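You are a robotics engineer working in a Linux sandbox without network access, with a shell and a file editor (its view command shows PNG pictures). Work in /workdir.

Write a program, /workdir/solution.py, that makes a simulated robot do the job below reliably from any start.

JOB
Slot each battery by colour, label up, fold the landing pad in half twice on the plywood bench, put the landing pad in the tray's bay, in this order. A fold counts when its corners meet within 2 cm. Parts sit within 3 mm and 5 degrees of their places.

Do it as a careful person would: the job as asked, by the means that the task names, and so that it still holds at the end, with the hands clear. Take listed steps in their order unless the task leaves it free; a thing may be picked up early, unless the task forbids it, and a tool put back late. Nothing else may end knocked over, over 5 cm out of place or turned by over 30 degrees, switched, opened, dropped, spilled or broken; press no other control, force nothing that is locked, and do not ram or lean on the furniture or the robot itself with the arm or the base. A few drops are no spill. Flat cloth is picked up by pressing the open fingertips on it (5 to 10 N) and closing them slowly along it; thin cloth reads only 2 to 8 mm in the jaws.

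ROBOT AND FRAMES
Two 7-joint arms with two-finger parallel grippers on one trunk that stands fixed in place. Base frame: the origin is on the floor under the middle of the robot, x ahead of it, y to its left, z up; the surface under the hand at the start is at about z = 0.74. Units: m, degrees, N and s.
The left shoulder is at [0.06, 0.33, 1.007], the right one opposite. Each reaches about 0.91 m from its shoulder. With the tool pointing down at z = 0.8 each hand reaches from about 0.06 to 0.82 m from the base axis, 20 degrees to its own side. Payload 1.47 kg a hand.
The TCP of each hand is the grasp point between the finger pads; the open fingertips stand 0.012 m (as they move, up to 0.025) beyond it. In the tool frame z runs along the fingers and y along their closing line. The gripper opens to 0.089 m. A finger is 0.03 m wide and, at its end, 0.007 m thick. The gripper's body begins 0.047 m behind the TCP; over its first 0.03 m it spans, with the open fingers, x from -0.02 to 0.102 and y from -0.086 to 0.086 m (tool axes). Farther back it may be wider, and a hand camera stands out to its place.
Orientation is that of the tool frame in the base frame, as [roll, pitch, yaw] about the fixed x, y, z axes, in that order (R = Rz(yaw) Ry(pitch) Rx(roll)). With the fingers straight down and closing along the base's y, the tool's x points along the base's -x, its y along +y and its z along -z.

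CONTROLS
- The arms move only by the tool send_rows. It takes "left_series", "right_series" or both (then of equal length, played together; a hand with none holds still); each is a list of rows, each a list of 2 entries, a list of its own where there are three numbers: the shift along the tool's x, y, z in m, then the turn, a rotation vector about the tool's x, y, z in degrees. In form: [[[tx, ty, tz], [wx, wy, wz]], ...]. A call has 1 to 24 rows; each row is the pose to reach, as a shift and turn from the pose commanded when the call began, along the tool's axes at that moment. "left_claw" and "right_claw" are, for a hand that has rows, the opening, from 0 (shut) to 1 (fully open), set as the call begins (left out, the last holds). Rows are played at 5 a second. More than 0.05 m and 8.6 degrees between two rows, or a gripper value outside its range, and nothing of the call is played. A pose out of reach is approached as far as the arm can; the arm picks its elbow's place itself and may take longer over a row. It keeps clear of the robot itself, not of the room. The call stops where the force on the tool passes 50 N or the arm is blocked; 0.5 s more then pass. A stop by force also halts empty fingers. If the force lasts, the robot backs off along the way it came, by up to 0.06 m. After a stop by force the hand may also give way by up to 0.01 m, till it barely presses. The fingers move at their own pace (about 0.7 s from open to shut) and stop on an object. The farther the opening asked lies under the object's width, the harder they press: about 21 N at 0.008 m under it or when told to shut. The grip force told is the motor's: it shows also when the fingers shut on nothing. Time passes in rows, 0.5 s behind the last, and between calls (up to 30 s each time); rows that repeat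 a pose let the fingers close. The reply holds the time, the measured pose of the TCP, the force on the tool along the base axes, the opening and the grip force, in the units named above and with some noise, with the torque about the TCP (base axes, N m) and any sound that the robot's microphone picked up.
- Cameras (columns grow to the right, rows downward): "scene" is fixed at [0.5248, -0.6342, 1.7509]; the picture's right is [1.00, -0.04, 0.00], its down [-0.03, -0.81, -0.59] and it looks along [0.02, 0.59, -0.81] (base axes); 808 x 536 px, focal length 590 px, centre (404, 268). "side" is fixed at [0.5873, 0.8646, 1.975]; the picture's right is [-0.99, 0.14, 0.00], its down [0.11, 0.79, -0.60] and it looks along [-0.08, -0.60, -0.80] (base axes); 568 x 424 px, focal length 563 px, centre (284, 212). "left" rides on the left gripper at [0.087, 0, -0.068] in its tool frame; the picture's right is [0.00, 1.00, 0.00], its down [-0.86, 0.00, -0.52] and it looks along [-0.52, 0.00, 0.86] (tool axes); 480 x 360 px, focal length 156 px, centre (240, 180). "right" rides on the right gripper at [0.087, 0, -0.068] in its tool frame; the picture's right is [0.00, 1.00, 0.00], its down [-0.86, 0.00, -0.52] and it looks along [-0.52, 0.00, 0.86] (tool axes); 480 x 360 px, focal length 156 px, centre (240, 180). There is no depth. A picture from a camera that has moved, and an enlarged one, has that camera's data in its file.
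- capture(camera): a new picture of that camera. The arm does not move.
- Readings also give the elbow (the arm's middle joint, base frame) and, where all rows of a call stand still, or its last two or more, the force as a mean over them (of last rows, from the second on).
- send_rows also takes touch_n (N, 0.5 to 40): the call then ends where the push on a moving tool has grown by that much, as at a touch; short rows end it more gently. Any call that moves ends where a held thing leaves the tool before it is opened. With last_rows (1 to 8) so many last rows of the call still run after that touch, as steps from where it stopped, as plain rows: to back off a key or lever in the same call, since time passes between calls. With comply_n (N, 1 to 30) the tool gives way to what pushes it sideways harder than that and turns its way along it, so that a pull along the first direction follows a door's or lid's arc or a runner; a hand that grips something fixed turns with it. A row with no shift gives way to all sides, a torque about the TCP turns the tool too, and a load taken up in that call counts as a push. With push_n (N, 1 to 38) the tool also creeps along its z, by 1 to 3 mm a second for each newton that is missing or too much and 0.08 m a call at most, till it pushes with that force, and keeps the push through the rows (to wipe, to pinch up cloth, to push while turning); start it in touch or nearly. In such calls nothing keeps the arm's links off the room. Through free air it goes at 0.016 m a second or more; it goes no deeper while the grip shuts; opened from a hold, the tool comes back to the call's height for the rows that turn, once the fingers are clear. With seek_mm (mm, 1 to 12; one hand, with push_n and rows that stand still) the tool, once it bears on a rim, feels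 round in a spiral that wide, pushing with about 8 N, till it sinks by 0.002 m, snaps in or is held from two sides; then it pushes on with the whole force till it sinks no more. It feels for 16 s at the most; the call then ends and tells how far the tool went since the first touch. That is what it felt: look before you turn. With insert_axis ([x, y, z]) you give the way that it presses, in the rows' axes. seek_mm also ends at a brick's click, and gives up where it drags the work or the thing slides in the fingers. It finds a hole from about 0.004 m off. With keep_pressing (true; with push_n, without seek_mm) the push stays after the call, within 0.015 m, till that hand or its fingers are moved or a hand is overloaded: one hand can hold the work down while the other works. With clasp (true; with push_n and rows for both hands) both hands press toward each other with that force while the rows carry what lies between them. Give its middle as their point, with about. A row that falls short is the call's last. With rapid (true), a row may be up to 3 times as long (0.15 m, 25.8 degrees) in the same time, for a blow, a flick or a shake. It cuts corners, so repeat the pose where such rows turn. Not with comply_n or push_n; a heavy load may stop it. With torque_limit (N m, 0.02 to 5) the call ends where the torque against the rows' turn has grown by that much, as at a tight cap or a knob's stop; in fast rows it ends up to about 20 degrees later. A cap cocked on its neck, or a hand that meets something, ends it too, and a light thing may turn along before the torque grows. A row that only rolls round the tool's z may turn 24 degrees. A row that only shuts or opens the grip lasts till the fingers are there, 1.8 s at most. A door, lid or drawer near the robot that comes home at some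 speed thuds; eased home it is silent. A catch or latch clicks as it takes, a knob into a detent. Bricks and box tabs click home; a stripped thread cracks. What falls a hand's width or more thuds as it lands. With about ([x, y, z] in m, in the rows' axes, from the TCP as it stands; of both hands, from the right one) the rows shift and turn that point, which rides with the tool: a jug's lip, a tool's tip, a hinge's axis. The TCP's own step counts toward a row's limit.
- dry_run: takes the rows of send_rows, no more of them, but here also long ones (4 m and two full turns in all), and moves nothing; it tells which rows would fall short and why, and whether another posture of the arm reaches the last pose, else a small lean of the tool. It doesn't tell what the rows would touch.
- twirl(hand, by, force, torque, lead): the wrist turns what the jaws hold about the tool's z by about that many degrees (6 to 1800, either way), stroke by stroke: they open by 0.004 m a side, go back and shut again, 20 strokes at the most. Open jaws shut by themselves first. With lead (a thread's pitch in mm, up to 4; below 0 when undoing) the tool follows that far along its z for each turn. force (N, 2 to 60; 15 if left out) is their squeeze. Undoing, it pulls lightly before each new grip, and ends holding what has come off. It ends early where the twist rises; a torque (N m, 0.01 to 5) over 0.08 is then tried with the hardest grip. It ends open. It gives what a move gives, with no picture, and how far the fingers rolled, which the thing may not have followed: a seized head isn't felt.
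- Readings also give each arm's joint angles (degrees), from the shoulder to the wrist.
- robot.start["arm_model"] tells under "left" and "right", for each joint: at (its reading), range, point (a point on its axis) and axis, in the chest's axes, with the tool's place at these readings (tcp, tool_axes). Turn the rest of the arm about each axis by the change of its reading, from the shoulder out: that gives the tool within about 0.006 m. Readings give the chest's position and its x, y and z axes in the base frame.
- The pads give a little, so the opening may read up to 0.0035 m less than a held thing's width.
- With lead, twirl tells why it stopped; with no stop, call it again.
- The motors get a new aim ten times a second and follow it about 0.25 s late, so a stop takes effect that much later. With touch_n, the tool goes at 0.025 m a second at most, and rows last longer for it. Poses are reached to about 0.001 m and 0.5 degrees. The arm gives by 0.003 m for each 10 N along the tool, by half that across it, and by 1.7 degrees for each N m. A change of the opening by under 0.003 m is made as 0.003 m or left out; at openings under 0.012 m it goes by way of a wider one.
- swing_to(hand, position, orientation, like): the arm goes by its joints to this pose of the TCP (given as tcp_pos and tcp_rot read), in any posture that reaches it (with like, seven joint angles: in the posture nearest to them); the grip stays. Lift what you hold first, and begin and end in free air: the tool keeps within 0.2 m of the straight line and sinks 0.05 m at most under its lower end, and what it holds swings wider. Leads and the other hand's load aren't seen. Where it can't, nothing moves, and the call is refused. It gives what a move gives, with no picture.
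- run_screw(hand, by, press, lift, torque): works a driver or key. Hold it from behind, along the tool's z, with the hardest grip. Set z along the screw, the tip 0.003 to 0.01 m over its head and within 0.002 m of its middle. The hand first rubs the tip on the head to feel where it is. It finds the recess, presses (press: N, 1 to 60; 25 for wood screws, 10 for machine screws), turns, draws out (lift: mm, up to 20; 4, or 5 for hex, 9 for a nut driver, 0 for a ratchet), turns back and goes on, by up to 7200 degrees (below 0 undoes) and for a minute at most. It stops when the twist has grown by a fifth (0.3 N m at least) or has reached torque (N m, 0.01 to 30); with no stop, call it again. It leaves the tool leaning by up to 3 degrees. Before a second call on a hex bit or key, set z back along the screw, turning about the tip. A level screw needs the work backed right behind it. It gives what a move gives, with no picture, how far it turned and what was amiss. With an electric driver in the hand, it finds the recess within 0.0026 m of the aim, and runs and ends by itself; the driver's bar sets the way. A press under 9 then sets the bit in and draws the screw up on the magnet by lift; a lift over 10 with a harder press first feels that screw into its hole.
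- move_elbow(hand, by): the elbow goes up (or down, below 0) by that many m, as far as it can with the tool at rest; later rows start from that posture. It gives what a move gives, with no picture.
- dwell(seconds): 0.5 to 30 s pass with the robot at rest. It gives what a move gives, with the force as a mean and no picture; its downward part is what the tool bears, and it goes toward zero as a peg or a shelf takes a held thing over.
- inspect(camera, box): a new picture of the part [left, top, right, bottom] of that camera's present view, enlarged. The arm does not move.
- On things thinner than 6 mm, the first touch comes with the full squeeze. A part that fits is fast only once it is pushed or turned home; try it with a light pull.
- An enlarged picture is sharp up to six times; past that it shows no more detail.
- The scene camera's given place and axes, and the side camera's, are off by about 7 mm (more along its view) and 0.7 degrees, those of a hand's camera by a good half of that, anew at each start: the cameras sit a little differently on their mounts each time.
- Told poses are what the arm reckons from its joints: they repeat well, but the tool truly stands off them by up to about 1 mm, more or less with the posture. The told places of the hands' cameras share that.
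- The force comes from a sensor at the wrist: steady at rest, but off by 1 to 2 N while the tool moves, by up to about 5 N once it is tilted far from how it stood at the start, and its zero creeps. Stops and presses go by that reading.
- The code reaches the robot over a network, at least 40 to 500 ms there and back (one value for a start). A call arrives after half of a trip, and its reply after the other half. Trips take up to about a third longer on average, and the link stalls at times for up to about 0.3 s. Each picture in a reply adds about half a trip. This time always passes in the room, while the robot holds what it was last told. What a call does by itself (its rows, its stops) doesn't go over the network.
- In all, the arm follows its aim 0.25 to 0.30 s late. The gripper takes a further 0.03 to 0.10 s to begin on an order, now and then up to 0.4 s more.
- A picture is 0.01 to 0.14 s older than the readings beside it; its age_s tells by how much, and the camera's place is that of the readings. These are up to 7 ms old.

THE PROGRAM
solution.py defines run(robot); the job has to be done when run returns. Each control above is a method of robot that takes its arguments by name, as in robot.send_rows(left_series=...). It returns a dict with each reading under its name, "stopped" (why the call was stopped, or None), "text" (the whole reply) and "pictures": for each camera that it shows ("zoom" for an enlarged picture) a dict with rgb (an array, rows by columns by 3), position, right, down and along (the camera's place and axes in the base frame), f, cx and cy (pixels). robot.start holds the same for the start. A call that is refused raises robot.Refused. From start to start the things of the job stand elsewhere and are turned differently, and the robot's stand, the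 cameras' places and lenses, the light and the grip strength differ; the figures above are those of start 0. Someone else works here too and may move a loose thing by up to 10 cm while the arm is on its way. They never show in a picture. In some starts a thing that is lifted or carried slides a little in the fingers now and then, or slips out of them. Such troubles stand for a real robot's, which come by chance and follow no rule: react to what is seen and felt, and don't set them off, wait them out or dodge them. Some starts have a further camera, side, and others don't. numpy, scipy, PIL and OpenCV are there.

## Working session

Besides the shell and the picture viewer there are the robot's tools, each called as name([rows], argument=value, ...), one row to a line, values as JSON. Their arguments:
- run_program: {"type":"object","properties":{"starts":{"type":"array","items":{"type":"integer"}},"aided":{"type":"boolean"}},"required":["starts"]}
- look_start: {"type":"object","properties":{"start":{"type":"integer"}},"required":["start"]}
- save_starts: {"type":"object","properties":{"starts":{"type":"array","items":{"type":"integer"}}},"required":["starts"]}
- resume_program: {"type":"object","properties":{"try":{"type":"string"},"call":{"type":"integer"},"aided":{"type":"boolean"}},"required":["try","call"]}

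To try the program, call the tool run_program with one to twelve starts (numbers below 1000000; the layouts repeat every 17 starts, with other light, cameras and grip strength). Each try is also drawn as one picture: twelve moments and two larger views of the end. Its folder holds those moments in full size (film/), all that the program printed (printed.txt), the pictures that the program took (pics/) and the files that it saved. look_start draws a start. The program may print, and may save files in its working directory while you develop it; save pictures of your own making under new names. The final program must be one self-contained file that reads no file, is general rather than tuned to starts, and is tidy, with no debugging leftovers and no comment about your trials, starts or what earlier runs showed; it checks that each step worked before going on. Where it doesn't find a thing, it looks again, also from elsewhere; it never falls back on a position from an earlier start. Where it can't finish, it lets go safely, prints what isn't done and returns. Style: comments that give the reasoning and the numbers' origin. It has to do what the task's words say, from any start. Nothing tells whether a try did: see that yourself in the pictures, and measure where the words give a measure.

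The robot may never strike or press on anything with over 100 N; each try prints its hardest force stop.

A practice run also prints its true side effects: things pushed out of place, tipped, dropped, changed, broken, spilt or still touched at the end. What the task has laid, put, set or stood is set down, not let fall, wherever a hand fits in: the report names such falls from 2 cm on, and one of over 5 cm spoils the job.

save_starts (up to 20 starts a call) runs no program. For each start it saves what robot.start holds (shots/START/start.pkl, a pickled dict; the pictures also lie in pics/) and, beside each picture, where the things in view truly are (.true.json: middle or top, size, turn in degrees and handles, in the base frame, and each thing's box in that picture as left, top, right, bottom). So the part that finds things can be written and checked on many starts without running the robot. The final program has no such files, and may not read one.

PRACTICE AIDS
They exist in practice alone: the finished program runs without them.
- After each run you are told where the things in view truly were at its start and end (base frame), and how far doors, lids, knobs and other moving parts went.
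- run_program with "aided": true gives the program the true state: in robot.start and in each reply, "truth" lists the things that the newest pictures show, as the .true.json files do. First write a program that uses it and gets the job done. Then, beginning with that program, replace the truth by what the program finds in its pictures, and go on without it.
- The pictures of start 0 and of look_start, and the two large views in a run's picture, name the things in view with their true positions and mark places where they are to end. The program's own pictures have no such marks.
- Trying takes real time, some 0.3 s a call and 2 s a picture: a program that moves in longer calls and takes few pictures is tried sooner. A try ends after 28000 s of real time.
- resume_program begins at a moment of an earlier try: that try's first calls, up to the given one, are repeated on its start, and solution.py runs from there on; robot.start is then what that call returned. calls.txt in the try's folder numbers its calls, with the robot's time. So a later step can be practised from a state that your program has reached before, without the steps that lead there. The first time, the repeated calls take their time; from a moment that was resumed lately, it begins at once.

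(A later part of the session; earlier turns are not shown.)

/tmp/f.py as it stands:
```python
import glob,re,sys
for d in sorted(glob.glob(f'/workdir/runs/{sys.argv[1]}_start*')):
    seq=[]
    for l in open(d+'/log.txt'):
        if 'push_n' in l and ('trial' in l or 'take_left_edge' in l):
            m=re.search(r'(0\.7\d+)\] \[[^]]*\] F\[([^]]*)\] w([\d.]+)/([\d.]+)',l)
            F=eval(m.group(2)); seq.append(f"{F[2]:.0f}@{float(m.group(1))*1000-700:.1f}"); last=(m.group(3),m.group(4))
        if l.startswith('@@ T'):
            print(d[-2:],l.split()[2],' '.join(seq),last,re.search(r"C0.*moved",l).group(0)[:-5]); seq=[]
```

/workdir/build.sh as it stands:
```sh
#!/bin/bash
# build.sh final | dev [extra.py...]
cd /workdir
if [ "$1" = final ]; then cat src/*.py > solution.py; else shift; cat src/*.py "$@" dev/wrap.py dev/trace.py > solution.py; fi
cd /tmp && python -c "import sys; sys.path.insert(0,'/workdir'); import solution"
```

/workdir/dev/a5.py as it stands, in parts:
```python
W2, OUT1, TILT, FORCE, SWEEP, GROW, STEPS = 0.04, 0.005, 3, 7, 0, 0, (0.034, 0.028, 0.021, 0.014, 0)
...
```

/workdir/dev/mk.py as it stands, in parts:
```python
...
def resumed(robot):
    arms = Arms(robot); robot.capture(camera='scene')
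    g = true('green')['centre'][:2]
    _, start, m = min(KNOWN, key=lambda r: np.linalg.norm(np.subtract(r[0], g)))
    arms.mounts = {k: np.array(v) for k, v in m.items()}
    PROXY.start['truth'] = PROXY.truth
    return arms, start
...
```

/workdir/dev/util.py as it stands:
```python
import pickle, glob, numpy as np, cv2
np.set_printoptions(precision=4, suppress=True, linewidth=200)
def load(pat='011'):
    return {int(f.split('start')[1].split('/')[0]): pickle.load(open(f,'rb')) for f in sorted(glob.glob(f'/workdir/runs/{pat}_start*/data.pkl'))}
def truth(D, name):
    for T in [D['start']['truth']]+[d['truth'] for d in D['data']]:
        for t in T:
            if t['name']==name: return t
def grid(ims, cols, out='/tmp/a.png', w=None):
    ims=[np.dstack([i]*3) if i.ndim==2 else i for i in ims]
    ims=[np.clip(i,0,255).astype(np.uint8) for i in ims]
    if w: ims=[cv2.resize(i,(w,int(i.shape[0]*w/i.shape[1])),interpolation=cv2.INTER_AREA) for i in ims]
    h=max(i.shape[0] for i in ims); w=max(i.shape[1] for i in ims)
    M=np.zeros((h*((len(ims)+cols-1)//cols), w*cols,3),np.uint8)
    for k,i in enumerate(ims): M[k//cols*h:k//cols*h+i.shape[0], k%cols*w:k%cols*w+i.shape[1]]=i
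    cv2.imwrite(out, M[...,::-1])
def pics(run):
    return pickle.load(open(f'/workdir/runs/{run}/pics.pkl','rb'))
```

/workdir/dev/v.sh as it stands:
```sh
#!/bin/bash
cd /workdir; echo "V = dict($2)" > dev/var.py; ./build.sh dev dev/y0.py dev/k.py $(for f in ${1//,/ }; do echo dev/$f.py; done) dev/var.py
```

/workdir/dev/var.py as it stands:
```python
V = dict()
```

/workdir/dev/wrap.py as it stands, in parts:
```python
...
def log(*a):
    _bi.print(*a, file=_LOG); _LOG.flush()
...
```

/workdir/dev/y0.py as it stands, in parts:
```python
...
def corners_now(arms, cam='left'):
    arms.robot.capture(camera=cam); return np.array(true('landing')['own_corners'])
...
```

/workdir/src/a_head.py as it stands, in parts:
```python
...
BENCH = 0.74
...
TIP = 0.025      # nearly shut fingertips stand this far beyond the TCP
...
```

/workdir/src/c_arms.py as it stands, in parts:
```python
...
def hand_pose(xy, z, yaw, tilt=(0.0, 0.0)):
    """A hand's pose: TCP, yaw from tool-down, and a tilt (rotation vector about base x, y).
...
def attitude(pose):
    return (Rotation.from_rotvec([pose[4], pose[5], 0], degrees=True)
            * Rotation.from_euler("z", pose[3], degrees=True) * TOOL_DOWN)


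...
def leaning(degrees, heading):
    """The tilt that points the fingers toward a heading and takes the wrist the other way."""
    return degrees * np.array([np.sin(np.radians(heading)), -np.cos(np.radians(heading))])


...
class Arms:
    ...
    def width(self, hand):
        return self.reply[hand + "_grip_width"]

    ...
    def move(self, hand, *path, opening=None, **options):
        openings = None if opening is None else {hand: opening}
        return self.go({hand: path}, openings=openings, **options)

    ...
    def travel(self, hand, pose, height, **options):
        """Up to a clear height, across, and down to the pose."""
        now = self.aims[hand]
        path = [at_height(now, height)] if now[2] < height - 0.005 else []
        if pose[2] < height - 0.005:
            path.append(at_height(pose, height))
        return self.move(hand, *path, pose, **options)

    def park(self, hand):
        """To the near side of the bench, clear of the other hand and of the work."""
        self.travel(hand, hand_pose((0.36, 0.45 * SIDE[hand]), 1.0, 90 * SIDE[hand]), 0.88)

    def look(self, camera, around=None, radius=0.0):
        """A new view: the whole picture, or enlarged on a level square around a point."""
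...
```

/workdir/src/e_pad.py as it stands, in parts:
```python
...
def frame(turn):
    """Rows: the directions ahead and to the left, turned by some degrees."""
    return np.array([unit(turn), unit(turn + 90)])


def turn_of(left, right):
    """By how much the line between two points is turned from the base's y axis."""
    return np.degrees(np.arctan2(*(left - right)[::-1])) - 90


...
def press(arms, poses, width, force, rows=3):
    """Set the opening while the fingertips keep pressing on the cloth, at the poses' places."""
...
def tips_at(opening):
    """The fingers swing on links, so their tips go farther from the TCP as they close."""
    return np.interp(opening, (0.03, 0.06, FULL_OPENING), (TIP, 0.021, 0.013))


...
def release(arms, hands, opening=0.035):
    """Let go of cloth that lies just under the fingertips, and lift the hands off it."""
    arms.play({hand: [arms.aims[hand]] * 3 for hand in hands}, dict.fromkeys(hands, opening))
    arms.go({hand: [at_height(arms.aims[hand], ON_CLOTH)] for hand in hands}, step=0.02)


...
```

```bash
cd /workdir && cat src/d_packs.py dev/y0.py dev/k.py dev/wrap.py dev/trace.py dev/z1.py dev/a5.py dev/ps.sh dev/pl.sh
```

```text
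# ---------------------------------------------------------------- the packs

Tray = namedtuple("Tray", "pose chromas")
Grip = namedtuple("Grip", "hand pose width")

HOVER = BENCH + 0.11    # the fingertips clear a slotted pack by 4 cm; the camera sees 33 deg aslant
GRIP_BELOW_TOP = 0.016  # a slotted pack stands 19 mm out of the foam
CARRY_FLOOR = TRAY_RIM + 0.007   # a carried pack's underside: low, so that a slip does no harm
LANE_X = -0.075         # in the tray's frame: bare bench between the tray and the robot
# Places of the right camera, 0.3 m over the packs, that between them see all the bench aslant.
SURVEY = [(0.42, -0.03), (0.42, 0.17), (0.42, -0.3), (0.6, 0.05), (0.58, 0.22), (0.62, -0.25),
          (0.3, 0.0)]


def find_tray(arms):
    """Find the colour strips, and calibrate the right camera on them."""
    for xy in ((0.56, -0.25), (0.52, -0.45), (0.52, -0.05)):
        arms.swing("right", hand_pose(xy, 1.02, -180))
        hits = STRIPS.search(arms.look("right"), np.array(xy), 0.35, [FOAM], range(-42, 43, 3),
                             cell=0.002)
        if not hits:
            continue
        stations = [camera_at(point_on(hits[0], *offset), yaw) for offset, yaw in (
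            ((0, -0.06, 0.27), -270), ((0.02, 0, 0.19), -180), ((0.03, 0.15, 0.15), -90),
            ((0, 0.06, 0.27), -90))]
        pose = calibrate(arms, "right", STRIPS, hits[0], stations, (0.04, 0.16))
        if pose is not None:
            view = arms.look("right")
            return Tray(pose, [chroma(view.colour(pose, (-0.005, 0.005), (y - 0.02, y + 0.02)))
                               for y in SLOT_Y])
    raise Unfinished("I can't find the tray")


def survey(arms, tray, wanted, near=None):
    """Look from place after place till the wanted packs are seen: {slot: label pose}."""
    spots = SURVEY if near is None else [near[:2] + (-0.08, 0.12), near[:2] + (0.05, 0.15)] + SURVEY
    found = {}
    for x, y in spots:
        station = within_reach("right", camera_at(np.array([x, y, BENCH + 0.33]), -90))
        arms.travel("right", station, HOVER, opening=FULL_OPENING)
        view = arms.look("right")
        for pack in packs_in(view, view.place[:2] + (0.1, -0.08), 0.25, tray.chromas):
            found.setdefault(pack.slot, pack.label)
        if set(wanted) <= set(found):
            break
    return {slot: found[slot] for slot in wanted if slot in found}


def calibrate_left(arms, labels):
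    """Calibrate the left camera on the label that is nearest to it. True if that worked."""
    label = min(labels.values(), key=lambda pose: np.linalg.norm(pose[:2] - SHOULDER["left"]))
    stations = [camera_at(label[:3] + (-0.1, -0.04, 0.2), 90)]
    stations += [hand_pose(label, HOVER, yaw) for yaw in (90, 180, 270)]
    arms.park("right")
    done = calibrate(arms, "left", LABEL, label, stations, 0.05) is not None
    arms.park("left")
    return done


def outside(points, pose, xs, ys):
    """How far the nearest of some points lies outside a rectangle in the frame of a pose."""
    x, y, _ = ((points - pose[:3]) @ axes_of(np.r_[pose[:4], 0]).T).T
    return np.maximum(np.maximum(xs[0] - x, x - xs[1]), np.maximum(ys[0] - y, y - ys[1])).min()


def finger_room(grip, tray, others):
    """The gap between the open fingers (30 by 7 mm) and the tray or the other packs."""
    half = grip.width / 2 + 0.007
    corners = [(x, y, TIP) for x in (-0.015, 0, 0.015) for y in (-half - 0.007, -half, half, half + 0.007)]
    points = grip.pose[:3] + attitude(grip.pose).apply(corners)
    gaps = [outside(points, np.r_[middle_of(label), label[3:]], (-0.031, 0.031), (-0.017, 0.017))
            for label in others]
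    if grip.pose[2] - TIP < FOAM:
        gaps.append(outside(points, tray.pose, TRAY_X, TRAY_Y))
    return min(gaps, default=1.0)


def grips_on(label):
    """All grips on a pack. The first is the one for slotting: right hand, upright, across it.

    The others only serve to bring it nearer: by its ends, with the left hand, or leaning round
    the jaws' closing line, which keeps the pads flat on the pack and adds up to 0.14 m of reach.
    """
    top = middle_of(label)
    for lean, hand, turn in product((0, 20, 35), ("right", "left"), (0, 180, 90, 270)):
        yaw = 90 * SIDE[hand] + wrapped(label[3] - 90, 180) + SIDE[hand] * turn
        yaw = SIDE[hand] * (SIDE[hand] * yaw % 360)
        if abs(yaw) < 300:
            pose = hand_pose(top, 0, yaw, leaning(lean, yaw + 180))
            pose[:3] = top - (0, 0, GRIP_BELOW_TOP) - attitude(pose).apply([0, 0, TIP])
            yield Grip(hand, pose, PACK[0] if turn % 180 else PACK[1])


def choose_grip(label, tray, others):
    """The first grip within reach that has room for the fingers, and its place in that order."""
    grips = [(rank, grip) for rank, grip in enumerate(grips_on(label))
             if overreach(grip.hand, grip.pose) < 0]
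    if not grips:
        raise Unfinished("a pack lies out of reach")
    return max(grips, key=lambda item: (min(finger_room(item[1], tray, others), 0.001), -item[0]))


def look_closely(arms, tray, slot, label):
    """The label's exact pose, seen from the right hand hovering over it; None if it is gone."""
    yaw = -90 + wrapped(label[3] - 90, 180)
    station = hand_pose(middle_of(label), HOVER + label[2] - BENCH - PACK[2], yaw)
    if overreach("right", station) > 0:
        station = within_reach("right", hand_pose(station, station[2] + 0.03, -90))
    arms.travel("right", station, HOVER, opening=0.048)
    view = arms.look("right", label, 0.06)
    for pack in packs_in(view, label, 0.04, tray.chromas, (BENCH, POCKET_FLOOR, FOAM)):
        if pack.slot == slot:
            pose, support, _ = LABEL.fit(view, pack.label, (0, 1, 2, 3, 4))
            if abs(pose[2] - BENCH - PACK[2]) < 0.003:
                pose, support, _ = LABEL.fit(view, np.r_[pose[:2], BENCH + PACK[2], pose[3], 0])
            return pose if support >= 10 else None
    return None


def take(arms, grip):
    """Lower the open fingers round a pack and shut them. True if they hold its width."""
    hand, above = grip.hand, at_height(grip.pose, grip.pose[2] + 0.03)
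    arms.travel(hand, above, max(HOVER, above[2]), opening=grip.width + 0.014)
    if not arms.move(hand, grip.pose, grip.pose, touch_n=4):
        arms.set_opening(hand, 0)
        if abs(arms.width(hand) - grip.width) < 0.004:
            return True
    let_go(arms, hand, grip.width)
    return False


def let_go(arms, hand, width):
    arms.set_opening(hand, width + 0.011)
    arms.move(hand, at_height(arms.aims[hand], max(HOVER, arms.aims[hand][2] + 0.03)))


def set_down(arms, grip):
    """Lower the held pack till the bench takes it, and let go."""
    if arms.width(grip.hand) > 0.02:
        arms.move(grip.hand, at_height(arms.aims[grip.hand], BENCH + 0.035), step=0.005, touch_n=3)
    let_go(arms, grip.hand, grip.width)


def bring_nearer(arms, tray, grip, label):
    """Move a pack that is awkward to take onto the lane. Returns where it should be now."""
    spot = point_on(tray.pose, LANE_X - 0.02, TRAY_Y[1])
    if grip.hand == "left":
        spot[1] = max(spot[1], -0.15)
        arms.park("right")
    if take(arms, grip):
        high = at_height(grip.pose, grip.pose[2] + POCKET_FLOOR + PACK[2] + 0.008 - (label[2] - PACK[2]))
        there = high + np.r_[spot[:2] - middle_of(label)[:2], np.zeros(4)]
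        arms.move(grip.hand, high, np.r_[there[0], high[1:]], there, step=0.03)
        label = label + np.r_[arms.pose(grip.hand)[:2] - grip.pose[:2], np.zeros(3)]
        label[2] = BENCH + PACK[2]
        set_down(arms, grip)
    if grip.hand == "left":
        arms.park("left")
    return label


def seated(tray_pose, slot, floor=POCKET_FLOOR):
    """The label's pose when the pack is on this floor at its pocket, readable from the robot."""
    pocket = point_on(tray_pose, POCKET_X, SLOT_Y[slot] - LABEL_OFFSET)
    return np.r_[pocket[:2], floor + PACK[2], tray_pose[3] - 90, 0]


class Held:
    """A pack in the right hand. The jaws square and centre it; the hover told the rest."""

    def __init__(self, arms, label):
        self.arms, pose = arms, arms.pose("right")
        self.turn = round((label[3] - pose[3]) / 180) * 180
        self.offset = attitude(pose).inv().apply(label[:3] - pose[:3]) * (1, 0, 1)

    def label(self):
        pose = self.arms.pose("right")
        return np.r_[pose[:3] + attitude(pose).apply(self.offset), pose[3] + self.turn, 0]

    def hand_for(self, label):
        pose = hand_pose(label, label[2], (label[3] - self.turn) % 360 - 360)
        pose[:3] -= attitude(pose).apply(self.offset)
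        return pose

    def look(self):
        """A view of the pack and what is below it; None if it has slid or is gone."""
        if self.arms.width("right") < 0.02:
            return None
        expected = self.label()
        view = self.arms.look("right", expected, 0.06)
        seen, support, _ = LABEL.fit(view, expected, (0, 1), (0.003, 0.002, 0.0015))
        along, across, _ = attitude(self.arms.pose("right")).inv().apply(seen[:3] - expected[:3])
        if support < 8 or abs(along) > 0.0015 or abs(across) > 0.002:
            return None
        # Sideways it can't have moved: that is the camera's own error, which the strips share.
        self.offset[1] += across
        return view


def carry_and_insert(arms, tray, slot, held):
    """Carry the held pack along the lane and lower it into its pocket. True if it went in."""
    over = held.hand_for(seated(tray.pose, slot, CARRY_FLOOR))
    lane = hand_pose(point_on(tray.pose, LANE_X, SLOT_Y[slot]), over[2], over[3])
    start = at_height(arms.aims["right"], max(over[2], arms.aims["right"][2] + 0.02))
    corner = hand_pose((lane[0], start[1]), start[2], lane[3])
    if arms.move("right", start, corner, lane, step=0.03) or held.look() is None:
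        return False
    top = held.hand_for(seated(tray.pose, slot, FOAM + 0.005))
    stopped = arms.move("right", over, top, step=0.03)
    for _ in range(3):
        view = None if stopped else held.look()
        if view is None:
            break
        # Strips seen more aslant than 42 degrees are partly behind the fingers.
        pose, support, _ = STRIPS.fit(view, tray.pose, (0, 1), cone=42)
        if support < 5:
            break
        top = held.hand_for(seated(pose, slot, FOAM + 0.005))
        bottom = held.hand_for(seated(pose, slot))
        arms.move("right", top, top)
        arms.move("right", at_height(bottom, bottom[2] - 0.003), step=0.003, touch_n=3)
        if arms.pose("right")[2] < bottom[2] + 0.004:
            let_go(arms, "right", PACK[1])
            return True
        stopped = arms.move("right", top)
    if arms.width("right") > 0.02:
        high = over[2] + 0.015
        arms.move("right", at_height(arms.aims["right"], high), at_height(lane, high), step=0.03)
    return False


def is_slotted(tray, slot, label):
    """Within 2.5 mm and 4 degrees of its place, a little inside what the job allows."""
    goal = seated(tray.pose, slot)
    return (label is not None and abs(wrapped(label[3] - goal[3], 180)) < 4 and abs(label[4]) < 4
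            and np.abs(middle_of(label) - middle_of(goal)).max() < 0.0025)


def refind_tray(arms, tray):
    """The tray as it stands now: it is light, and a touch can shift it."""
    arms.travel("right", camera_at(point_on(tray.pose, -0.02, 0.1, 0.22), -90), HOVER)
    view = arms.look("right", tray.pose, (0.1, 0.2))
    hits = STRIPS.search(view, tray.pose, 0.12, [FOAM], tray.pose[3] + np.arange(-30, 31, 2),
                         cell=0.0015)
    return tray._replace(pose=STRIPS.fit(view, hits[0])[0]) if hits else find_tray(arms)


def slot_one(arms, tray, slot, labels):
    """One try at one pack. Updates labels with where it was last seen; True once it is in."""
    label = look_closely(arms, tray, slot, labels[slot])
    if label is None:
        labels.update(survey(arms, tray, [slot], labels[slot]))
        return False
    labels[slot] = label
    if is_slotted(tray, slot, label):
        return True
    rank, grip = choose_grip(label, tray, [labels[k] for k in labels if k != slot])
    if rank > 0 or abs(label[4]) > 2:
        labels[slot] = bring_nearer(arms, tray, grip, label)
    elif take(arms, grip):
        held = Held(arms, label)
        if carry_and_insert(arms, tray, slot, held):
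            labels[slot] = seated(tray.pose, slot)
            return is_slotted(tray, slot, look_closely(arms, tray, slot, labels[slot]))
        labels[slot] = np.r_[held.label()[:2], BENCH + PACK[2], held.label()[3:]]
        set_down(arms, grip)
    return False


def slot_packs(arms, tray):
    """Slot all four packs, the nearest first so that none is carried over another."""
    slots = range(len(SLOT_Y))
    for _ in range(3):
        labels = survey(arms, tray, slots)
        if labels and calibrate_left(arms, labels):
            break
    else:
        raise Unfinished("I can't make out the packs")
    todo = list(slots)
    for _ in range(30):
        if not todo:
            return tray
        labels.update(survey(arms, tray, [k for k in todo if k not in labels]) if set(todo) - set(labels) else {})
        seen = [k for k in todo if k in labels]
        if not seen:
            break
        slot = min(seen, key=lambda k: labels[k][0])
        if slot_one(arms, tray, slot, labels):
            todo.remove(slot)
        else:
            tray = refind_tray(arms, tray)
    raise Unfinished(f"{len(todo)} of the packs aren't in their slots")


TRACE = []
def padlog(arms, tag, cam='scene'):
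    if 'truth' not in PROXY.start: return
    arms.robot.capture(camera=cam)
    t = true('landing')
    if t is None: log('@@', tag, 'none'); return
    C = np.array(t['own_corners'])
    turn = 0 if C[2, 1] < -0.2 and C[2, 0] > 0.5 else SKEW
    r = lambda v: (1000 * np.r_[frame(turn) @ v[:2], v[2]]).round().astype(int).tolist()
    D = lambda a, b: round(1000 * np.linalg.norm(C[a] - C[b]))
    if D(2, 3) > 100: log('@@', tag, 'C1-C2', r(C[1] - C[2]), 'C0-C3', r(C[0] - C[3]), 'C3-C2', r(C[3] - C[2]), 'C2', (C[2] * 1000).round().astype(int).tolist(), 'pairs', D(1, 2), D(0, 3), 'open', t['lies_open'])
    else: log('@@', tag, *[f'C{k} {r(C[k] - C[2])}' for k in (1, 0, 3)], 'C2', (C[2] * 1000).round().astype(int).tolist(), 'MAX', max(D(a, b) for a in range(4) for b in range(4)), 'open', t['lies_open'], 'top', t['top_z'])
    return C
def _after(name):
    f = globals()[name]
    def w(arms, *a, **k):
        if name == 'pat': padlog(arms, 'before_pat')
        r = f(arms, *a, **k); padlog(arms, name); return r
    globals()[name] = w
for _n in 'draw_nearer drape fold_toward_robot take_right_end fold_to_right take_spine pat'.split(): _after(_n)
_pinch = pinch
def pinch(arms, poses, *a, **k):
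    _pinch(arms, poses, *a, **k); log('   width', *[arms.width(h) for h in poses])
_has = has_shape
def has_shape(o, size):
    r = _has(o, size); log('   shape', o.middle, o.size, round(o.turn, 1), round(o.area / np.prod(o.size), 3), r); return r
_lb = left_behind
def left_behind(arms, hand, *a):
    r = _lb(arms, hand, *a); log('   width left_behind', r, arms.width(hand)); return r
_hp = hem_place
def hem_place(arms):
    r = _hp(arms); log('@@ hem', r); return r
def layout():
    c = [t for t in PROXY.start['truth'] if t['name'].startswith('landing')][0]['centre'][:2]
    table = [[0.728,0.26],[0.607,0.151],[0.62,0.303],[0.607,0.132],[0.671,0.148],[0.617,0.171],[0.719,0.181],[0.699,0.296],[0.683,0.241],[0.697,0.206],[0.682,0.2],[0.626,0.127],[0.735,0.343],[0.696,0.274],[0.6,0.225],[0.697,0.306],[0.601,0.171]]
    return int(np.argmin(np.linalg.norm(np.array(table) - c, axis=1)))
def pad_only(robot):
    globals().update(V)
    arms, start, tray = quick(robot)
    near = fold_to_right(arms, fold_toward_robot(arms, hem_place(arms)))
    stow_pad(arms, tray, near)
    arms.park('right')
_ls = lies_straight
def lies_straight(c):
    if 'truth' not in PROXY.start: return _ls(c)
    C = np.array(true('landing')['own_corners'])
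    log('   corners', round(1000 * np.linalg.norm(c[0] - c[1])), round(turn_of(*c), 1), 'err', (1000 * (c[0] - C[3, :2])).round(), (1000 * (c[1] - C[2, :2])).round(), 'z', C[3, 2], C[2, 2]); return _ls(c)
def quick(robot):
    arms, start = resumed(robot)
    arms.swing("left", hand_pose((0.36, 0.45), 1.0, 90)); arms.swing("right", hand_pose((0.36, -0.35), 1.0, -90))
    t = true('grey')['centre']
    return arms, start, Tray(np.array([t[0] - 0.164, t[1], FOAM, 0, 0]), None)
def corners_now(arms, cam='left'):
    arms.robot.capture(camera=cam); return np.array(true('landing')['own_corners'])
def rel(arms, tag, turn=SKEW, cam='left', ref=2):
    C = corners_now(arms, cam)
    r = lambda v: (1000 * np.r_[frame(turn) @ v[:2], v[2]]).round().astype(int).tolist()
    log('@@', tag, *[f'C{k} {r(C[k] - C[ref])}' for k in (2, 1, 0, 3) if k != ref], 'hand', r(arms.pose('left')[:3] - C[ref]), 'ref', (C[ref] * 1000).round().astype(int).tolist(), 'open', true('landing')['lies_open'],
        'max', round(1000 * max(np.linalg.norm(a - b) for a in C for b in C)))
    return C
def joints(arms, tag):
    log('@@ J', tag, *[(np.round(arms.reply[h + '_joint angles']).astype(int).tolist(), ((arms.pose(h) - arms.aims[h]) * [1e3, 1e3, 1e3, 1, 1, 1]).round().astype(int).tolist()) for h in SIDE], arms.reply['stopped'])
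KNOWN = [([0.646, -0.225], 21, {'left': [-0.0014, 0.0023, -0.003, 0.0515, -0.0955, -0.287], 'right': [0.0025, -0.0006, -0.0004, 0.643, -0.1038, 0.0307], 'scene': [0.0, 0.0, 0.0, 0.0, 0.0, 0.0]}), ([0.621, -0.187], 18, {'left': [-0.0008, 0.0004, -0.0022, 0.1914, -0.1512, 0.41], 'right': [0.0009, 0.0024, 0.01, 0.1438, -0.1806, -0.1316], 'scene': [0.0, 0.0, 0.0, 0.0, 0.0, 0.0]}), ([0.656, -0.137], 27, {'left': [-0.0, -0.0013, 0.0092, 0.3508, -0.1342, 0.0451], 'right': [-0.0016, -0.0024, -0.0041, -0.0153, -0.1267, 0.256], 'scene': [0.0, 0.0, 0.0, 0.0, 0.0, 0.0]}), ([0.628, -0.166], 26, {'left': [0.0043, 0.0033, 0.0032, 0.5757, -0.2583, -0.1058], 'right': [-0.0016, -0.0001, 0.0018, 0.2049, -0.2499, -0.0151], 'scene': [0.0, 0.0, 0.0, 0.0, 0.0, 0.0]}), ([0.632, -0.166], 22, {'left': [0.0019, 0.002, 0.0033, 0.8674, -0.2291, -0.0953], 'right': [0.0007, 0.0043, 0.0063, 0.4351, -0.0892, 0.3081], 'scene': [0.0, 0.0, 0.0, 0.0, 0.0, 0.0]}), ([0.635, -0.203], 23, {'left': [0.0008, 0.0028, 0.0014, -0.0814, -0.1843, -0.118], 'right': [0.0041, 0.0002, -0.0015, 0.2811, -0.324, 0.3959], 'scene': [0.0, 0.0, 0.0, 0.0, 0.0, 0.0]}), ([0.624, -0.235], 33, {'left': [0.0049, 0.0001, -0.0012, 0.0151, -0.1709, -0.3779], 'right': [-0.0027, -0.0012, -0.0051, 0.0977, -0.2125, 0.2446], 'scene': [0.0, 0.0, 0.0, 0.0, 0.0, 0.0]}), ([0.667, -0.139], 31, {'left': [-0.0037, -0.0007, 0.0004, -0.0938, -0.1683, -0.1658], 'right': [-0.0021, -0.0011, 0.0041, -0.1201, -0.2799, 0.156], 'scene': [0.0, 0.0, 0.0, 0.0, 0.0, 0.0]})]

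def resumed(robot):
    arms = Arms(robot); robot.capture(camera='scene')
    g = true('green')['centre'][:2]
    _, start, m = min(KNOWN, key=lambda r: np.linalg.norm(np.subtract(r[0], g)))
    arms.mounts = {k: np.array(v) for k, v in m.items()}
    PROXY.start['truth'] = PROXY.truth
    return arms, start



# ======================= dev wrapper (not part of the final program)
import pickle as _pk, traceback as _tb, builtins as _bi
np.set_printoptions(precision=4, suppress=True, linewidth=220)
_LOG = open('log.txt', 'w')
def log(*a):
    _bi.print(*a, file=_LOG); _LOG.flush()
class _Proxy:
    def __init__(s, robot):
        s._r = robot; s.start = dict(robot.start); s.Refused = robot.Refused; s.n = 0; s.pics = {}; s.truth = robot.start.get('truth')
    def __getattr__(s, name):
        def call(**kw):
            import sys
            f = sys._getframe(1); chain = []
            while f and f.f_code.co_name != 'run' and len(chain) < 8:
                chain.append(f.f_code.co_name); f = f.f_back
            r = getattr(s._r, name)(**kw); s.n += 1
            if 'truth' in r: s.truth = r['truth']
            where = '<'.join(c for c in chain if c not in ('play', 'go', 'move', 'travel', 'w', 'slot_one', 'slot_packs'))
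            if r.get('pictures'):
                for k, p in r['pictures'].items(): s.pics[s.n] = dict(pic=p, cam=kw.get('camera'), truth=r.get('truth'), where=where)
                log(f'#{s.n} {name} {kw} [{where}]')
            elif 'time_s' in r:
                hs = [h for h in ('left', 'right') if h+'_series' in kw or kw.get('hand') == h]
                opt = {k: (round(v, 2) if isinstance(v, float) else v) for k, v in kw.items() if not k.endswith('series') and k not in ('like', 'position', 'orientation', 'hand')}
                log(f"#{s.n} {r['time_s']} {name if name != 'send_rows' else ''} [{where}] {opt}", *[f"{h[0]}: {r[h+'_tcp_pos']} {r[h+'_tcp_rot']} F{r[h+'_ft_force']} w{r[h+'_grip_width']}/{r[h+'_finger_force']}" for h in hs], ('STOP ' + str(r['stopped'])[11:75]) if r['stopped'] else '', r.get('sound', '') or '')
                if 'sound' in r['text']: log('      SOUND', [t for t in r['text'].split(chr(10)) if 'sound' in t])
            return r
        return call
def true(name):
    for t in PROXY.truth or []:
        if t['name'].startswith(name): return t
_run = run
def run(robot):
    global PROXY
    PROXY = _Proxy(robot)
    try:
        (DEV if 'DEV' in globals() else _run)(PROXY)
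    except BaseException:
        log(_tb.format_exc()); _bi.print(_tb.format_exc()[-150:])
    finally:
        _pk.dump(PROXY.pics, open('pics.pkl', 'wb'))
def _short(v):
    if isinstance(v, View): return 'View'
    if isinstance(v, np.ndarray): return str(v) if v.size < 30 else f'arr{v.shape}'
    if isinstance(v, (Arms,)): return ''
    if isinstance(v, dict): return '{'+', '.join(f'{k}: {_short(x)}' for k, x in v.items())+'}'
    if type(v).__name__ == 'Tray': return 'Tray'+_short(v.pose)
    if isinstance(v, (list, tuple)): return '('+', '.join(_short(x) for x in v[:8])+')'
    if isinstance(v, float): return f'{v:.4f}'
    return str(v)[:80]
def _trace(name, owner=None):
    g = globals()
    if owner is None and name not in g: return
    f = getattr(owner, name) if owner else g[name]
    def w(*a, **k):
        r = f(*a, **k); log('  >>', name, _short(r)); return r
    w.__name__ = name
    setattr(owner, name, w) if owner else g.__setitem__(name, w)
for _n in TRACE if 'TRACE' in globals() else ('find_tray survey calibrate look_closely choose_grip take bring_nearer carry_and_insert is_slotted refind_tray'.split()): _trace(_n)
if 'TRACE' not in globals():
    _fit = Mark.fit
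    def _fit2(self, view, pose, *a, **k):
        r = _fit(self, view, pose, *a, **k); log('     fit', 'L' if self is LABEL else 'S', (r[0]-pose)*[1e3,1e3,1e3,1,1], r[1]); return r
    Mark.fit = _fit2
DEV = pad_only
W2, OUT1, TILT, FORCE, SWEEP, GROW, STEPS = 0.04, 0.005, 3, 7, 0, 0, (0.034, 0.028, 0.021, 0.014, 0)
def tips(arms, hand='left'):
    p = arms.pose(hand)
    arms.look(hand, p[:3] + attitude(p).apply([0.015, 0, 0.021]), 0.022)
def DEV(robot):
    globals().update(V)
    arms, start = resumed(robot)
    arms.park('right')
    C = corners_now(arms); turn = turn_of(C[3, :2], C[2, :2]); x, y = frame(turn)
    c = min(C[1, :2] @ y, C[2, :2] @ y) * y + C[2, :2] @ x * x
    def at(w, z):
        tilt = np.degrees(np.arcsin(GROW / (max(w, 0.014) + 0.007))) if GROW else TILT
        pose = hand_pose(c + 0.014 * x + (W2 / 2 - OUT1 + SWEEP * (W2 - w) / 2) * y, z, turn, leaning(tilt, turn + 90))
        pose[:2] -= attitude(pose).apply([0, 0, TIP])[:2]
        return pose
    arms.travel('left', at(W2, 0.8), 0.84, opening=W2); arms.move('left', at(W2, 0.77), step=0.02)
    press(arms, {'left': at(W2, 0)}, W2, FORCE); tips(arms)
    for w in STEPS:
        press(arms, {'left': at(w, 0)}, w, FORCE, rows=3 if w == 0 else 1); tips(arms)
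        log('@@', w, arms.width('left'), arms.pose('left')[2], arms.reply['left_ft_force'], np.round(frame(turn) @ arms.reply['left_wrist_torque'][:2], 3))
    arms.move('left', at(0, 0.8) + np.r_[0.01 * y, 0, 0, 0, 0], step=0.015); padlog(arms, 'lifted')
#!/bin/bash
# compact pad summary
W=400 /workdir/dev/pl.sh $1 '@@ (fold|take_r|drape C1-C2 \[-?[0-9]{1,2},|before_pat|pat|stow|draw|bay)|   width|   corners|Unfinished:|STOP[^:]*: the (arm|held)|Error' | sed -E 's/ C3-C2 \[[^]]*\]//; s/ C2 \[[^]]*\]//; s/ open [0-9.]+//; s/@@ //; s/fold_toward_robot/F1/; s/take_right_end/T/; s/fold_to_right/F2/; s/   width left_behind False [0-9.]+//; s/   width/w/; s/0\.00/./g; s/C1-C2/R/; s/C0-C3/L/; s/ pairs.*//; s/   corners ([0-9]+ [-0-9.]+).*/hem \1/' | cut -c1-150 | awk '/^==/{printf "\n%s ",$2; next} NF{printf "| %s ", $0}'; echo
#!/bin/bash
# pl.sh run [pattern]
for d in $(ls -d /workdir/runs/$1_start* | sort -t t -k 3 -n); do echo "== ${d##*/}"; grep -E "${2:-^\{|@@|   corner|   shape|   width|Unfinished:|STOP[^:]*: the (arm|held)|Error}" $d/log.txt | grep -vE '@@ (flat|before2)' | sed -E "s/ c \[[^]]*\]//; s/, /,/g; s/'//g" | cut -c1-${W:-170}; done
```

View /workdir/start0/pics/000_scene.png

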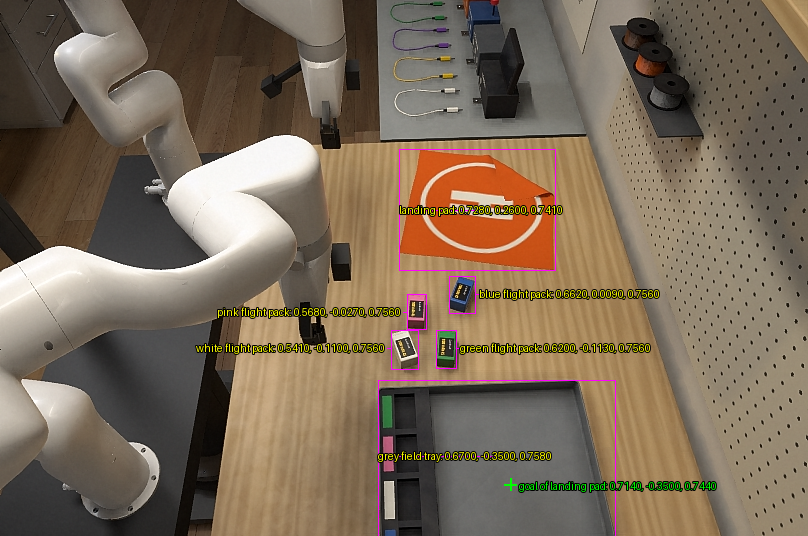

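```bash
cd /workdir && ls runs | tail -30 | tr '\n' ' '; echo; cut -c1-220 runs/052_start31/log.txt | head -50; cat dev/show.py dev/ov.py dev/zs.sh
```

```text
038_start21 039_start21 040_start21 041_start21 042_start18 042_start21 042_start22 042_start23 042_start26 042_start27 042_start31 042_start33 043_start31 044_start31 045_start31 046_start31 047_start31 048_start31 049_start31 050_start21 050_start22 051_start18 051_start21 051_start22 051_start23 051_start26 051_start27 051_start31 051_start33 052_start31 
#1 capture {'camera': 'scene'} [resumed<DEV]
#2 56.7  [park<DEV] {} r: [0.3606, -0.4501, 1.0005] [-179.8, -0.3, 90.0] F[-0.1, 0.3, 0.0] w0.0352/0.0  
#3 capture {'camera': 'left'} [corners_now<DEV]
#4 62.5  [DEV] {'left_claw': 0.45} l: [0.3446, 0.0345, 0.8432] [-179.9, 1.9, -106.3] F[-0.4, 0.3, -0.2] w0.04/0.0  
#5 66.4  [DEV] {'left_claw': 0.45} l: [0.2889, -0.0525, 0.7985] [176.8, 0.0, 150.4] F[0.1, 0.2, 0.4] w0.04/0.1  
#6 67.7  [DEV] {} l: [0.2881, -0.052, 0.7688] [176.8, -0.1, 150.4] F[-0.4, 0.1, 0.0] w0.04/0.0  
#7 69.0  [press<DEV] {'push_n': 7, 'left_claw': 0.45} l: [0.2879, -0.054, 0.7646] [177.0, 0.1, 150.3] F[-2.4, 1.1, 8.0] w0.0408/1.6  
#8 capture {'camera': 'left'} [look<tips<DEV]
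#9 inspect {'camera': 'left', 'box': [198, 161, 287, 228]} [look<tips<DEV]
#10 71.0  [press<DEV] {'push_n': 7, 'left_claw': 0.38} l: [0.2884, -0.0545, 0.7657] [177.5, 0.1, 150.1] F[-2.7, -0.7, 6.1] w0.0344/1.9  
#11 capture {'camera': 'left'} [look<tips<DEV]
#12 inspect {'camera': 'left', 'box': [198, 162, 287, 229]} [look<tips<DEV]
@@ 0.034 0.0344 0.7657 [-2.7, -0.7, 6.1] [-0.122  0.012]
#13 73.1  [press<DEV] {'push_n': 7, 'left_claw': 0.31} l: [0.2891, -0.0543, 0.766] [177.1, 0.0, 150.4] F[-1.3, 0.5, 6.1] w0.028/0.8  
#14 capture {'camera': 'left'} [look<tips<DEV]
#15 inspect {'camera': 'left', 'box': [198, 162, 287, 229]} [look<tips<DEV]
@@ 0.028 0.028 0.766 [-1.3, 0.5, 6.1] [-0.13   0.007]
#16 74.7  [press<DEV] {'push_n': 7, 'left_claw': 0.24} l: [0.2896, -0.0534, 0.7661] [176.7, 0.0, 150.4] F[-1.0, 0.6, 8.6] w0.0204/0.1  
#17 capture {'camera': 'left'} [look<tips<DEV]
#18 inspect {'camera': 'left', 'box': [198, 162, 287, 229]} [look<tips<DEV]
@@ 0.021 0.0204 0.7661 [-1.0, 0.6, 8.6] [0.009 0.005]
#19 76.3  [press<DEV] {'push_n': 7, 'left_claw': 0.16} l: [0.2903, -0.0523, 0.766] [176.5, 0.2, 150.4] F[0.9, 1.2, 6.7] w0.0136/0.8  
#20 capture {'camera': 'left'} [look<tips<DEV]
#21 inspect {'camera': 'left', 'box': [198, 162, 287, 229]} [look<tips<DEV]
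@@ 0.014 0.0136 0.766 [0.9, 1.2, 6.7] [ 0.09  -0.018]
#22 78.2  [press<DEV] {'push_n': 7, 'left_claw': 0.0} l: [0.2903, -0.0532, 0.7662] [176.7, -0.2, 150.4] F[-0.5, 1.9, 8.7] w0.0036/5.8  
#23 capture {'camera': 'left'} [look<tips<DEV]
#24 inspect {'camera': 'left', 'box': [198, 162, 288, 229]} [look<tips<DEV]
@@ 0 0.0036 0.7662 [-0.5, 1.9, 8.7] [0.048 0.016]
#25 80.1  [DEV] {} l: [0.2939, -0.0426, 0.7962] [177.1, 0.0, 150.4] F[-0.2, 0.2, -0.6] w0.0024/2.6  
#26 capture {'camera': 'scene'} [padlog<DEV]
@@ lifted C1-C2 [-8, 28, 32] C0-C3 [-6, -5, 0] C3-C2 [-10, 327, 0] C2 [270, -60, 741] pairs 43 8 open 0.5
import sys; sys.path.insert(0,'/workdir/dev')
from util import *
# show.py cols run:n,n,n run:n ...
ims=[]
for a in sys.argv[2:]:
    r,ns=a.split(':'); P=pickle.load(open(f'/workdir/runs/{r}/pics.pkl','rb'))
    for n in (sorted(P) if ns=='all' else map(int,ns.split(','))):
        im=P[n]['pic']['rgb'].copy(); im=cv2.resize(im,(480,int(480*im.shape[0]/im.shape[1])),interpolation=cv2.INTER_AREA); cv2.putText(im,f'{r} #{n}',(3,14),0,0.45,(0,255,255)); ims.append(im)
grid(ims,int(sys.argv[1]))
import sys; sys.path.insert(0,'/workdir/dev')
from util import *
exec(open('/workdir/src/a_head.py').read()+open('/workdir/src/b_vision.py').read())
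exec(open('/workdir/dev/k.py').read().split('\n')[0])
ims=[]
for a in sys.argv[2:]:
    run,ns=a.split(':'); P=pics(run); st=int(run.split('start')[1])
    M=[m for _,s,m in KNOWN if s==st]
    for n in map(int,ns.split(',')):
        v=View(P[n]['pic'],np.array(M[0][P[n]['cam']]) if M else np.zeros(6),np.ones(3)); im=P[n]['pic']['rgb'].copy()
        T=[t for k in (n,n-1) if k in P for t in P[k]['truth'] if t['name'].startswith('landing')]
        C=np.array(T[0]['own_corners']); print(n,C[1],C[2])
        for k,p in enumerate(v.project(C)):
            if abs(p).max()<2000: cv2.circle(im,tuple(int(q) for q in p),4,(0,255,255),1); cv2.putText(im,str(k),(int(p[0])+5,int(p[1])),0,0.5,(0,255,255))
        ims.append(im)
grid(ims,int(sys.argv[1]),w=400)
#!/bin/bash
# zs.sh run cols: show all enlarged pictures of a run
cd /workdir; d=$(ls -d runs/$1*); d=${d##*/}
python dev/show.py ${2:-4} $d:$(grep inspect runs/$d/log.txt | grep -E "${3:-.}" | sed -E 's/#([0-9]+).*/\1/' | paste -sd,)
```

View /tmp/a.png

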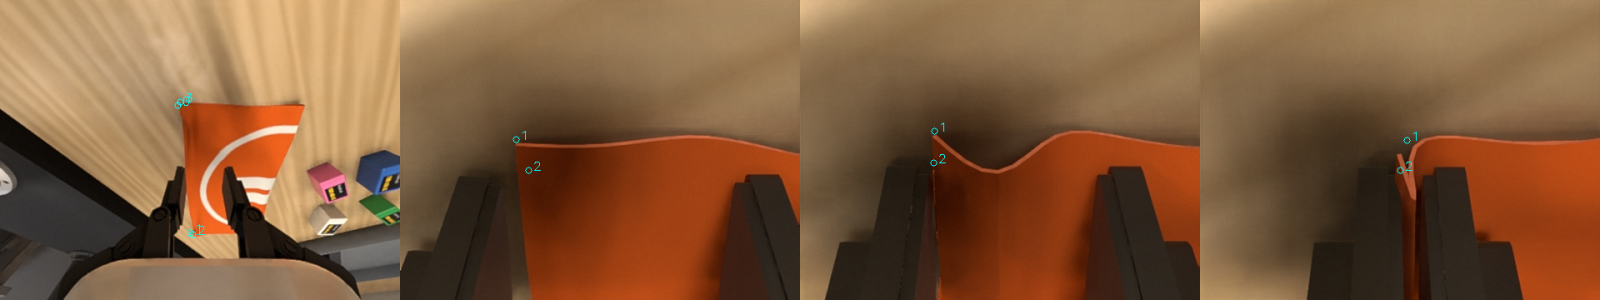

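```bash
cd /workdir && cat > dev/b1.py <<'EOF'
R, L = {}, {}
def trial(arms, end, W=0.04, OUT=0.005, TILT=3, FORCE=7, SWEEP=0, GROW=0, STEP=0.012, ACROSS=False, SIDE_IN=0.014, PIC=False):
    C = corners_now(arms); turn = turn_of(C[3, :2], C[2, :2]); x, y = frame(turn)
    up, lo = ((1, 2) if end == 'R' else (0, 3))
    y = y if end == 'R' else -y
    inw, side = (x, y) if ACROSS else (y, x)
    c = min(C[up, :2] @ inw, C[lo, :2] @ inw) * inw + C[lo, :2] @ side * side
    heading = np.degrees(np.arctan2(inw[1], inw[0]))
    yaw = (turn if not ACROSS else turn + 90) % 360
    if yaw > 300: yaw -= 360
    def at(w, z):
        tilt = np.degrees(np.arcsin(GROW / (max(w, 0.014) + 0.007))) if GROW else TILT
        pose = hand_pose(c + SIDE_IN * side + (W / 2 - OUT + SWEEP * (W - w) / 2) * inw, z, yaw, leaning(tilt, heading))
        pose[:2] -= attitude(pose).apply([0, 0, TIP])[:2]
        return pose
    arms.travel('left', at(W, 0.79), 0.83, opening=W); arms.move('left', at(W, BENCH + tips_at(W) + 0.006), step=0.02)
    press(arms, {'left': at(W, 0)}, W, FORCE)
    tq = []
    for w in np.r_[np.linspace(W, 0.014, 1 + int(np.ceil((W - 0.014) / STEP)))[1:], 0]:
        press(arms, {'left': at(w, 0)}, w, FORCE, rows=3 if w == 0 else 1)
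        tq.append(int(1000 * np.cross([0, 0, 1], np.r_[inw, 0]) @ arms.reply['left_wrist_torque']))
        if PIC: p = arms.pose('left'); arms.look('left', p[:3] + attitude(p).apply([0.015, 0, 0.021]), 0.035)
    w0 = arms.width('left')
    arms.move('left', at(0, 0.84) + np.r_[0.03 * y, 0, 0, 0, 0], step=0.02)
    D = corners_now(arms)
    r = lambda v: (1000 * np.r_[v[:2] @ x, v[:2] @ y, v[2]]).round().astype(int).tolist()
    log('@@', end, 'OK  ' if D[lo, 2] > 0.79 else 'LOST', 'before', r(C[up] - C[lo]), 'after', r(D[up] - D[lo]), 'lo-tcp', r(D[lo] - arms.pose('left')[:3]), 'w', w0, arms.width('left'), 'tq', tq)
    arms.move('left', at(0, 0.775), step=0.02); release(arms, ['left'])
def DEV(robot):
    globals().update(V)
    arms, start = resumed(robot)
    arms.park('right')
    if R is not None: trial(arms, 'R', **R)
    if L is not None: trial(arms, 'L', **L)
EOF
dev/v.sh b1 "R=dict(W=0.05,SWEEP=1,FORCE=12,GROW=0.003,SIDE_IN=0.012,PIC=True), L=dict(W=0.05,SWEEP=1,FORCE=12,GROW=0.003,SIDE_IN=0.012,PIC=True)"
```

```text
(no output)
```

resume_program(try="051_start31", call=32, aided=true)

```text
start 31: the program ran to its end; ended at 107 s after 51 calls; force stops 0; side effects: none; picture: runs/053_start31/film.png
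truly, at the start (base frame, m): green flight pack middle [0.667, -0.139, 0.756], turned -65.0 degrees; pink flight pack middle [0.577, -0.002, 0.756], turned -84.0 degrees; white flight pack middle [0.567, -0.124, 0.756], turned -118.0 degrees; blue flight pack middle [0.652, -0.018, 0.756], turned -95.0 degrees; landing pad middle [0.6, 0.225, 0.741], its own corners [[0.468, 0.414, 0.741], [0.416, 0.091, 0.741], [0.743, 0.043, 0.741], [0.661, 0.239, 0.741]], 88% lying open; plywood bench top [0.625, -0.275, 0.74], turned -90.0 degrees; tray's bay top [0.714, -0.4, 0.744], turned -90.0 degrees; grey field tray middle [0.67, -0.4, 0.758], turned -90.0 degrees
truly, at the end (base frame, m): green flight pack middle [0.667, -0.139, 0.756], turned -65.0 degrees; pink flight pack middle [0.577, -0.002, 0.756], turned -84.0 degrees; white flight pack middle [0.567, -0.124, 0.756], turned -118.0 degrees; blue flight pack middle [0.652, -0.018, 0.756], turned -95.0 degrees; landing pad middle [0.412, 0.049, 0.742], its own corners [[0.415, 0.228, 0.752], [0.27, -0.043, 0.749], [0.279, -0.038, 0.741], [0.424, 0.219, 0.741]], 49% lying open; plywood bench top [0.625, -0.275, 0.74], turned -90.0 degrees; tray's bay top [0.714, -0.4, 0.744], turned -90.0 degrees; grey field tray middle [0.67, -0.4, 0.758], turned -90.0 degrees; white lead middle [0.6, 0.585, 0.742]
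```

```bash
cd /workdir && dev/pl.sh 053; dev/zs.sh 053 4
```

```text
== 053_start31
@@ R OK   before [-6,6,0] after [0,-1,5] lo-tcp [-10,3,-25] w 0.0036 0.0032 tq [423,375,274,302,56]
#41 98.2  [press<trial<DEV] {push_n: 12,left_claw: 0.16} l: [0.4264,0.1974,0.7665] [-172.3,0.0,150.9] F[0.2,0.1,0.2] w0.0136/0.0 STOP row 1 (left hand): the held thing le
@@ L OK   before [-13,10,0] after [-10,-3,26] lo-tcp [-9,3,-25] w 0.0024 0.0024 tq [315,327,229,-22,-79]
```

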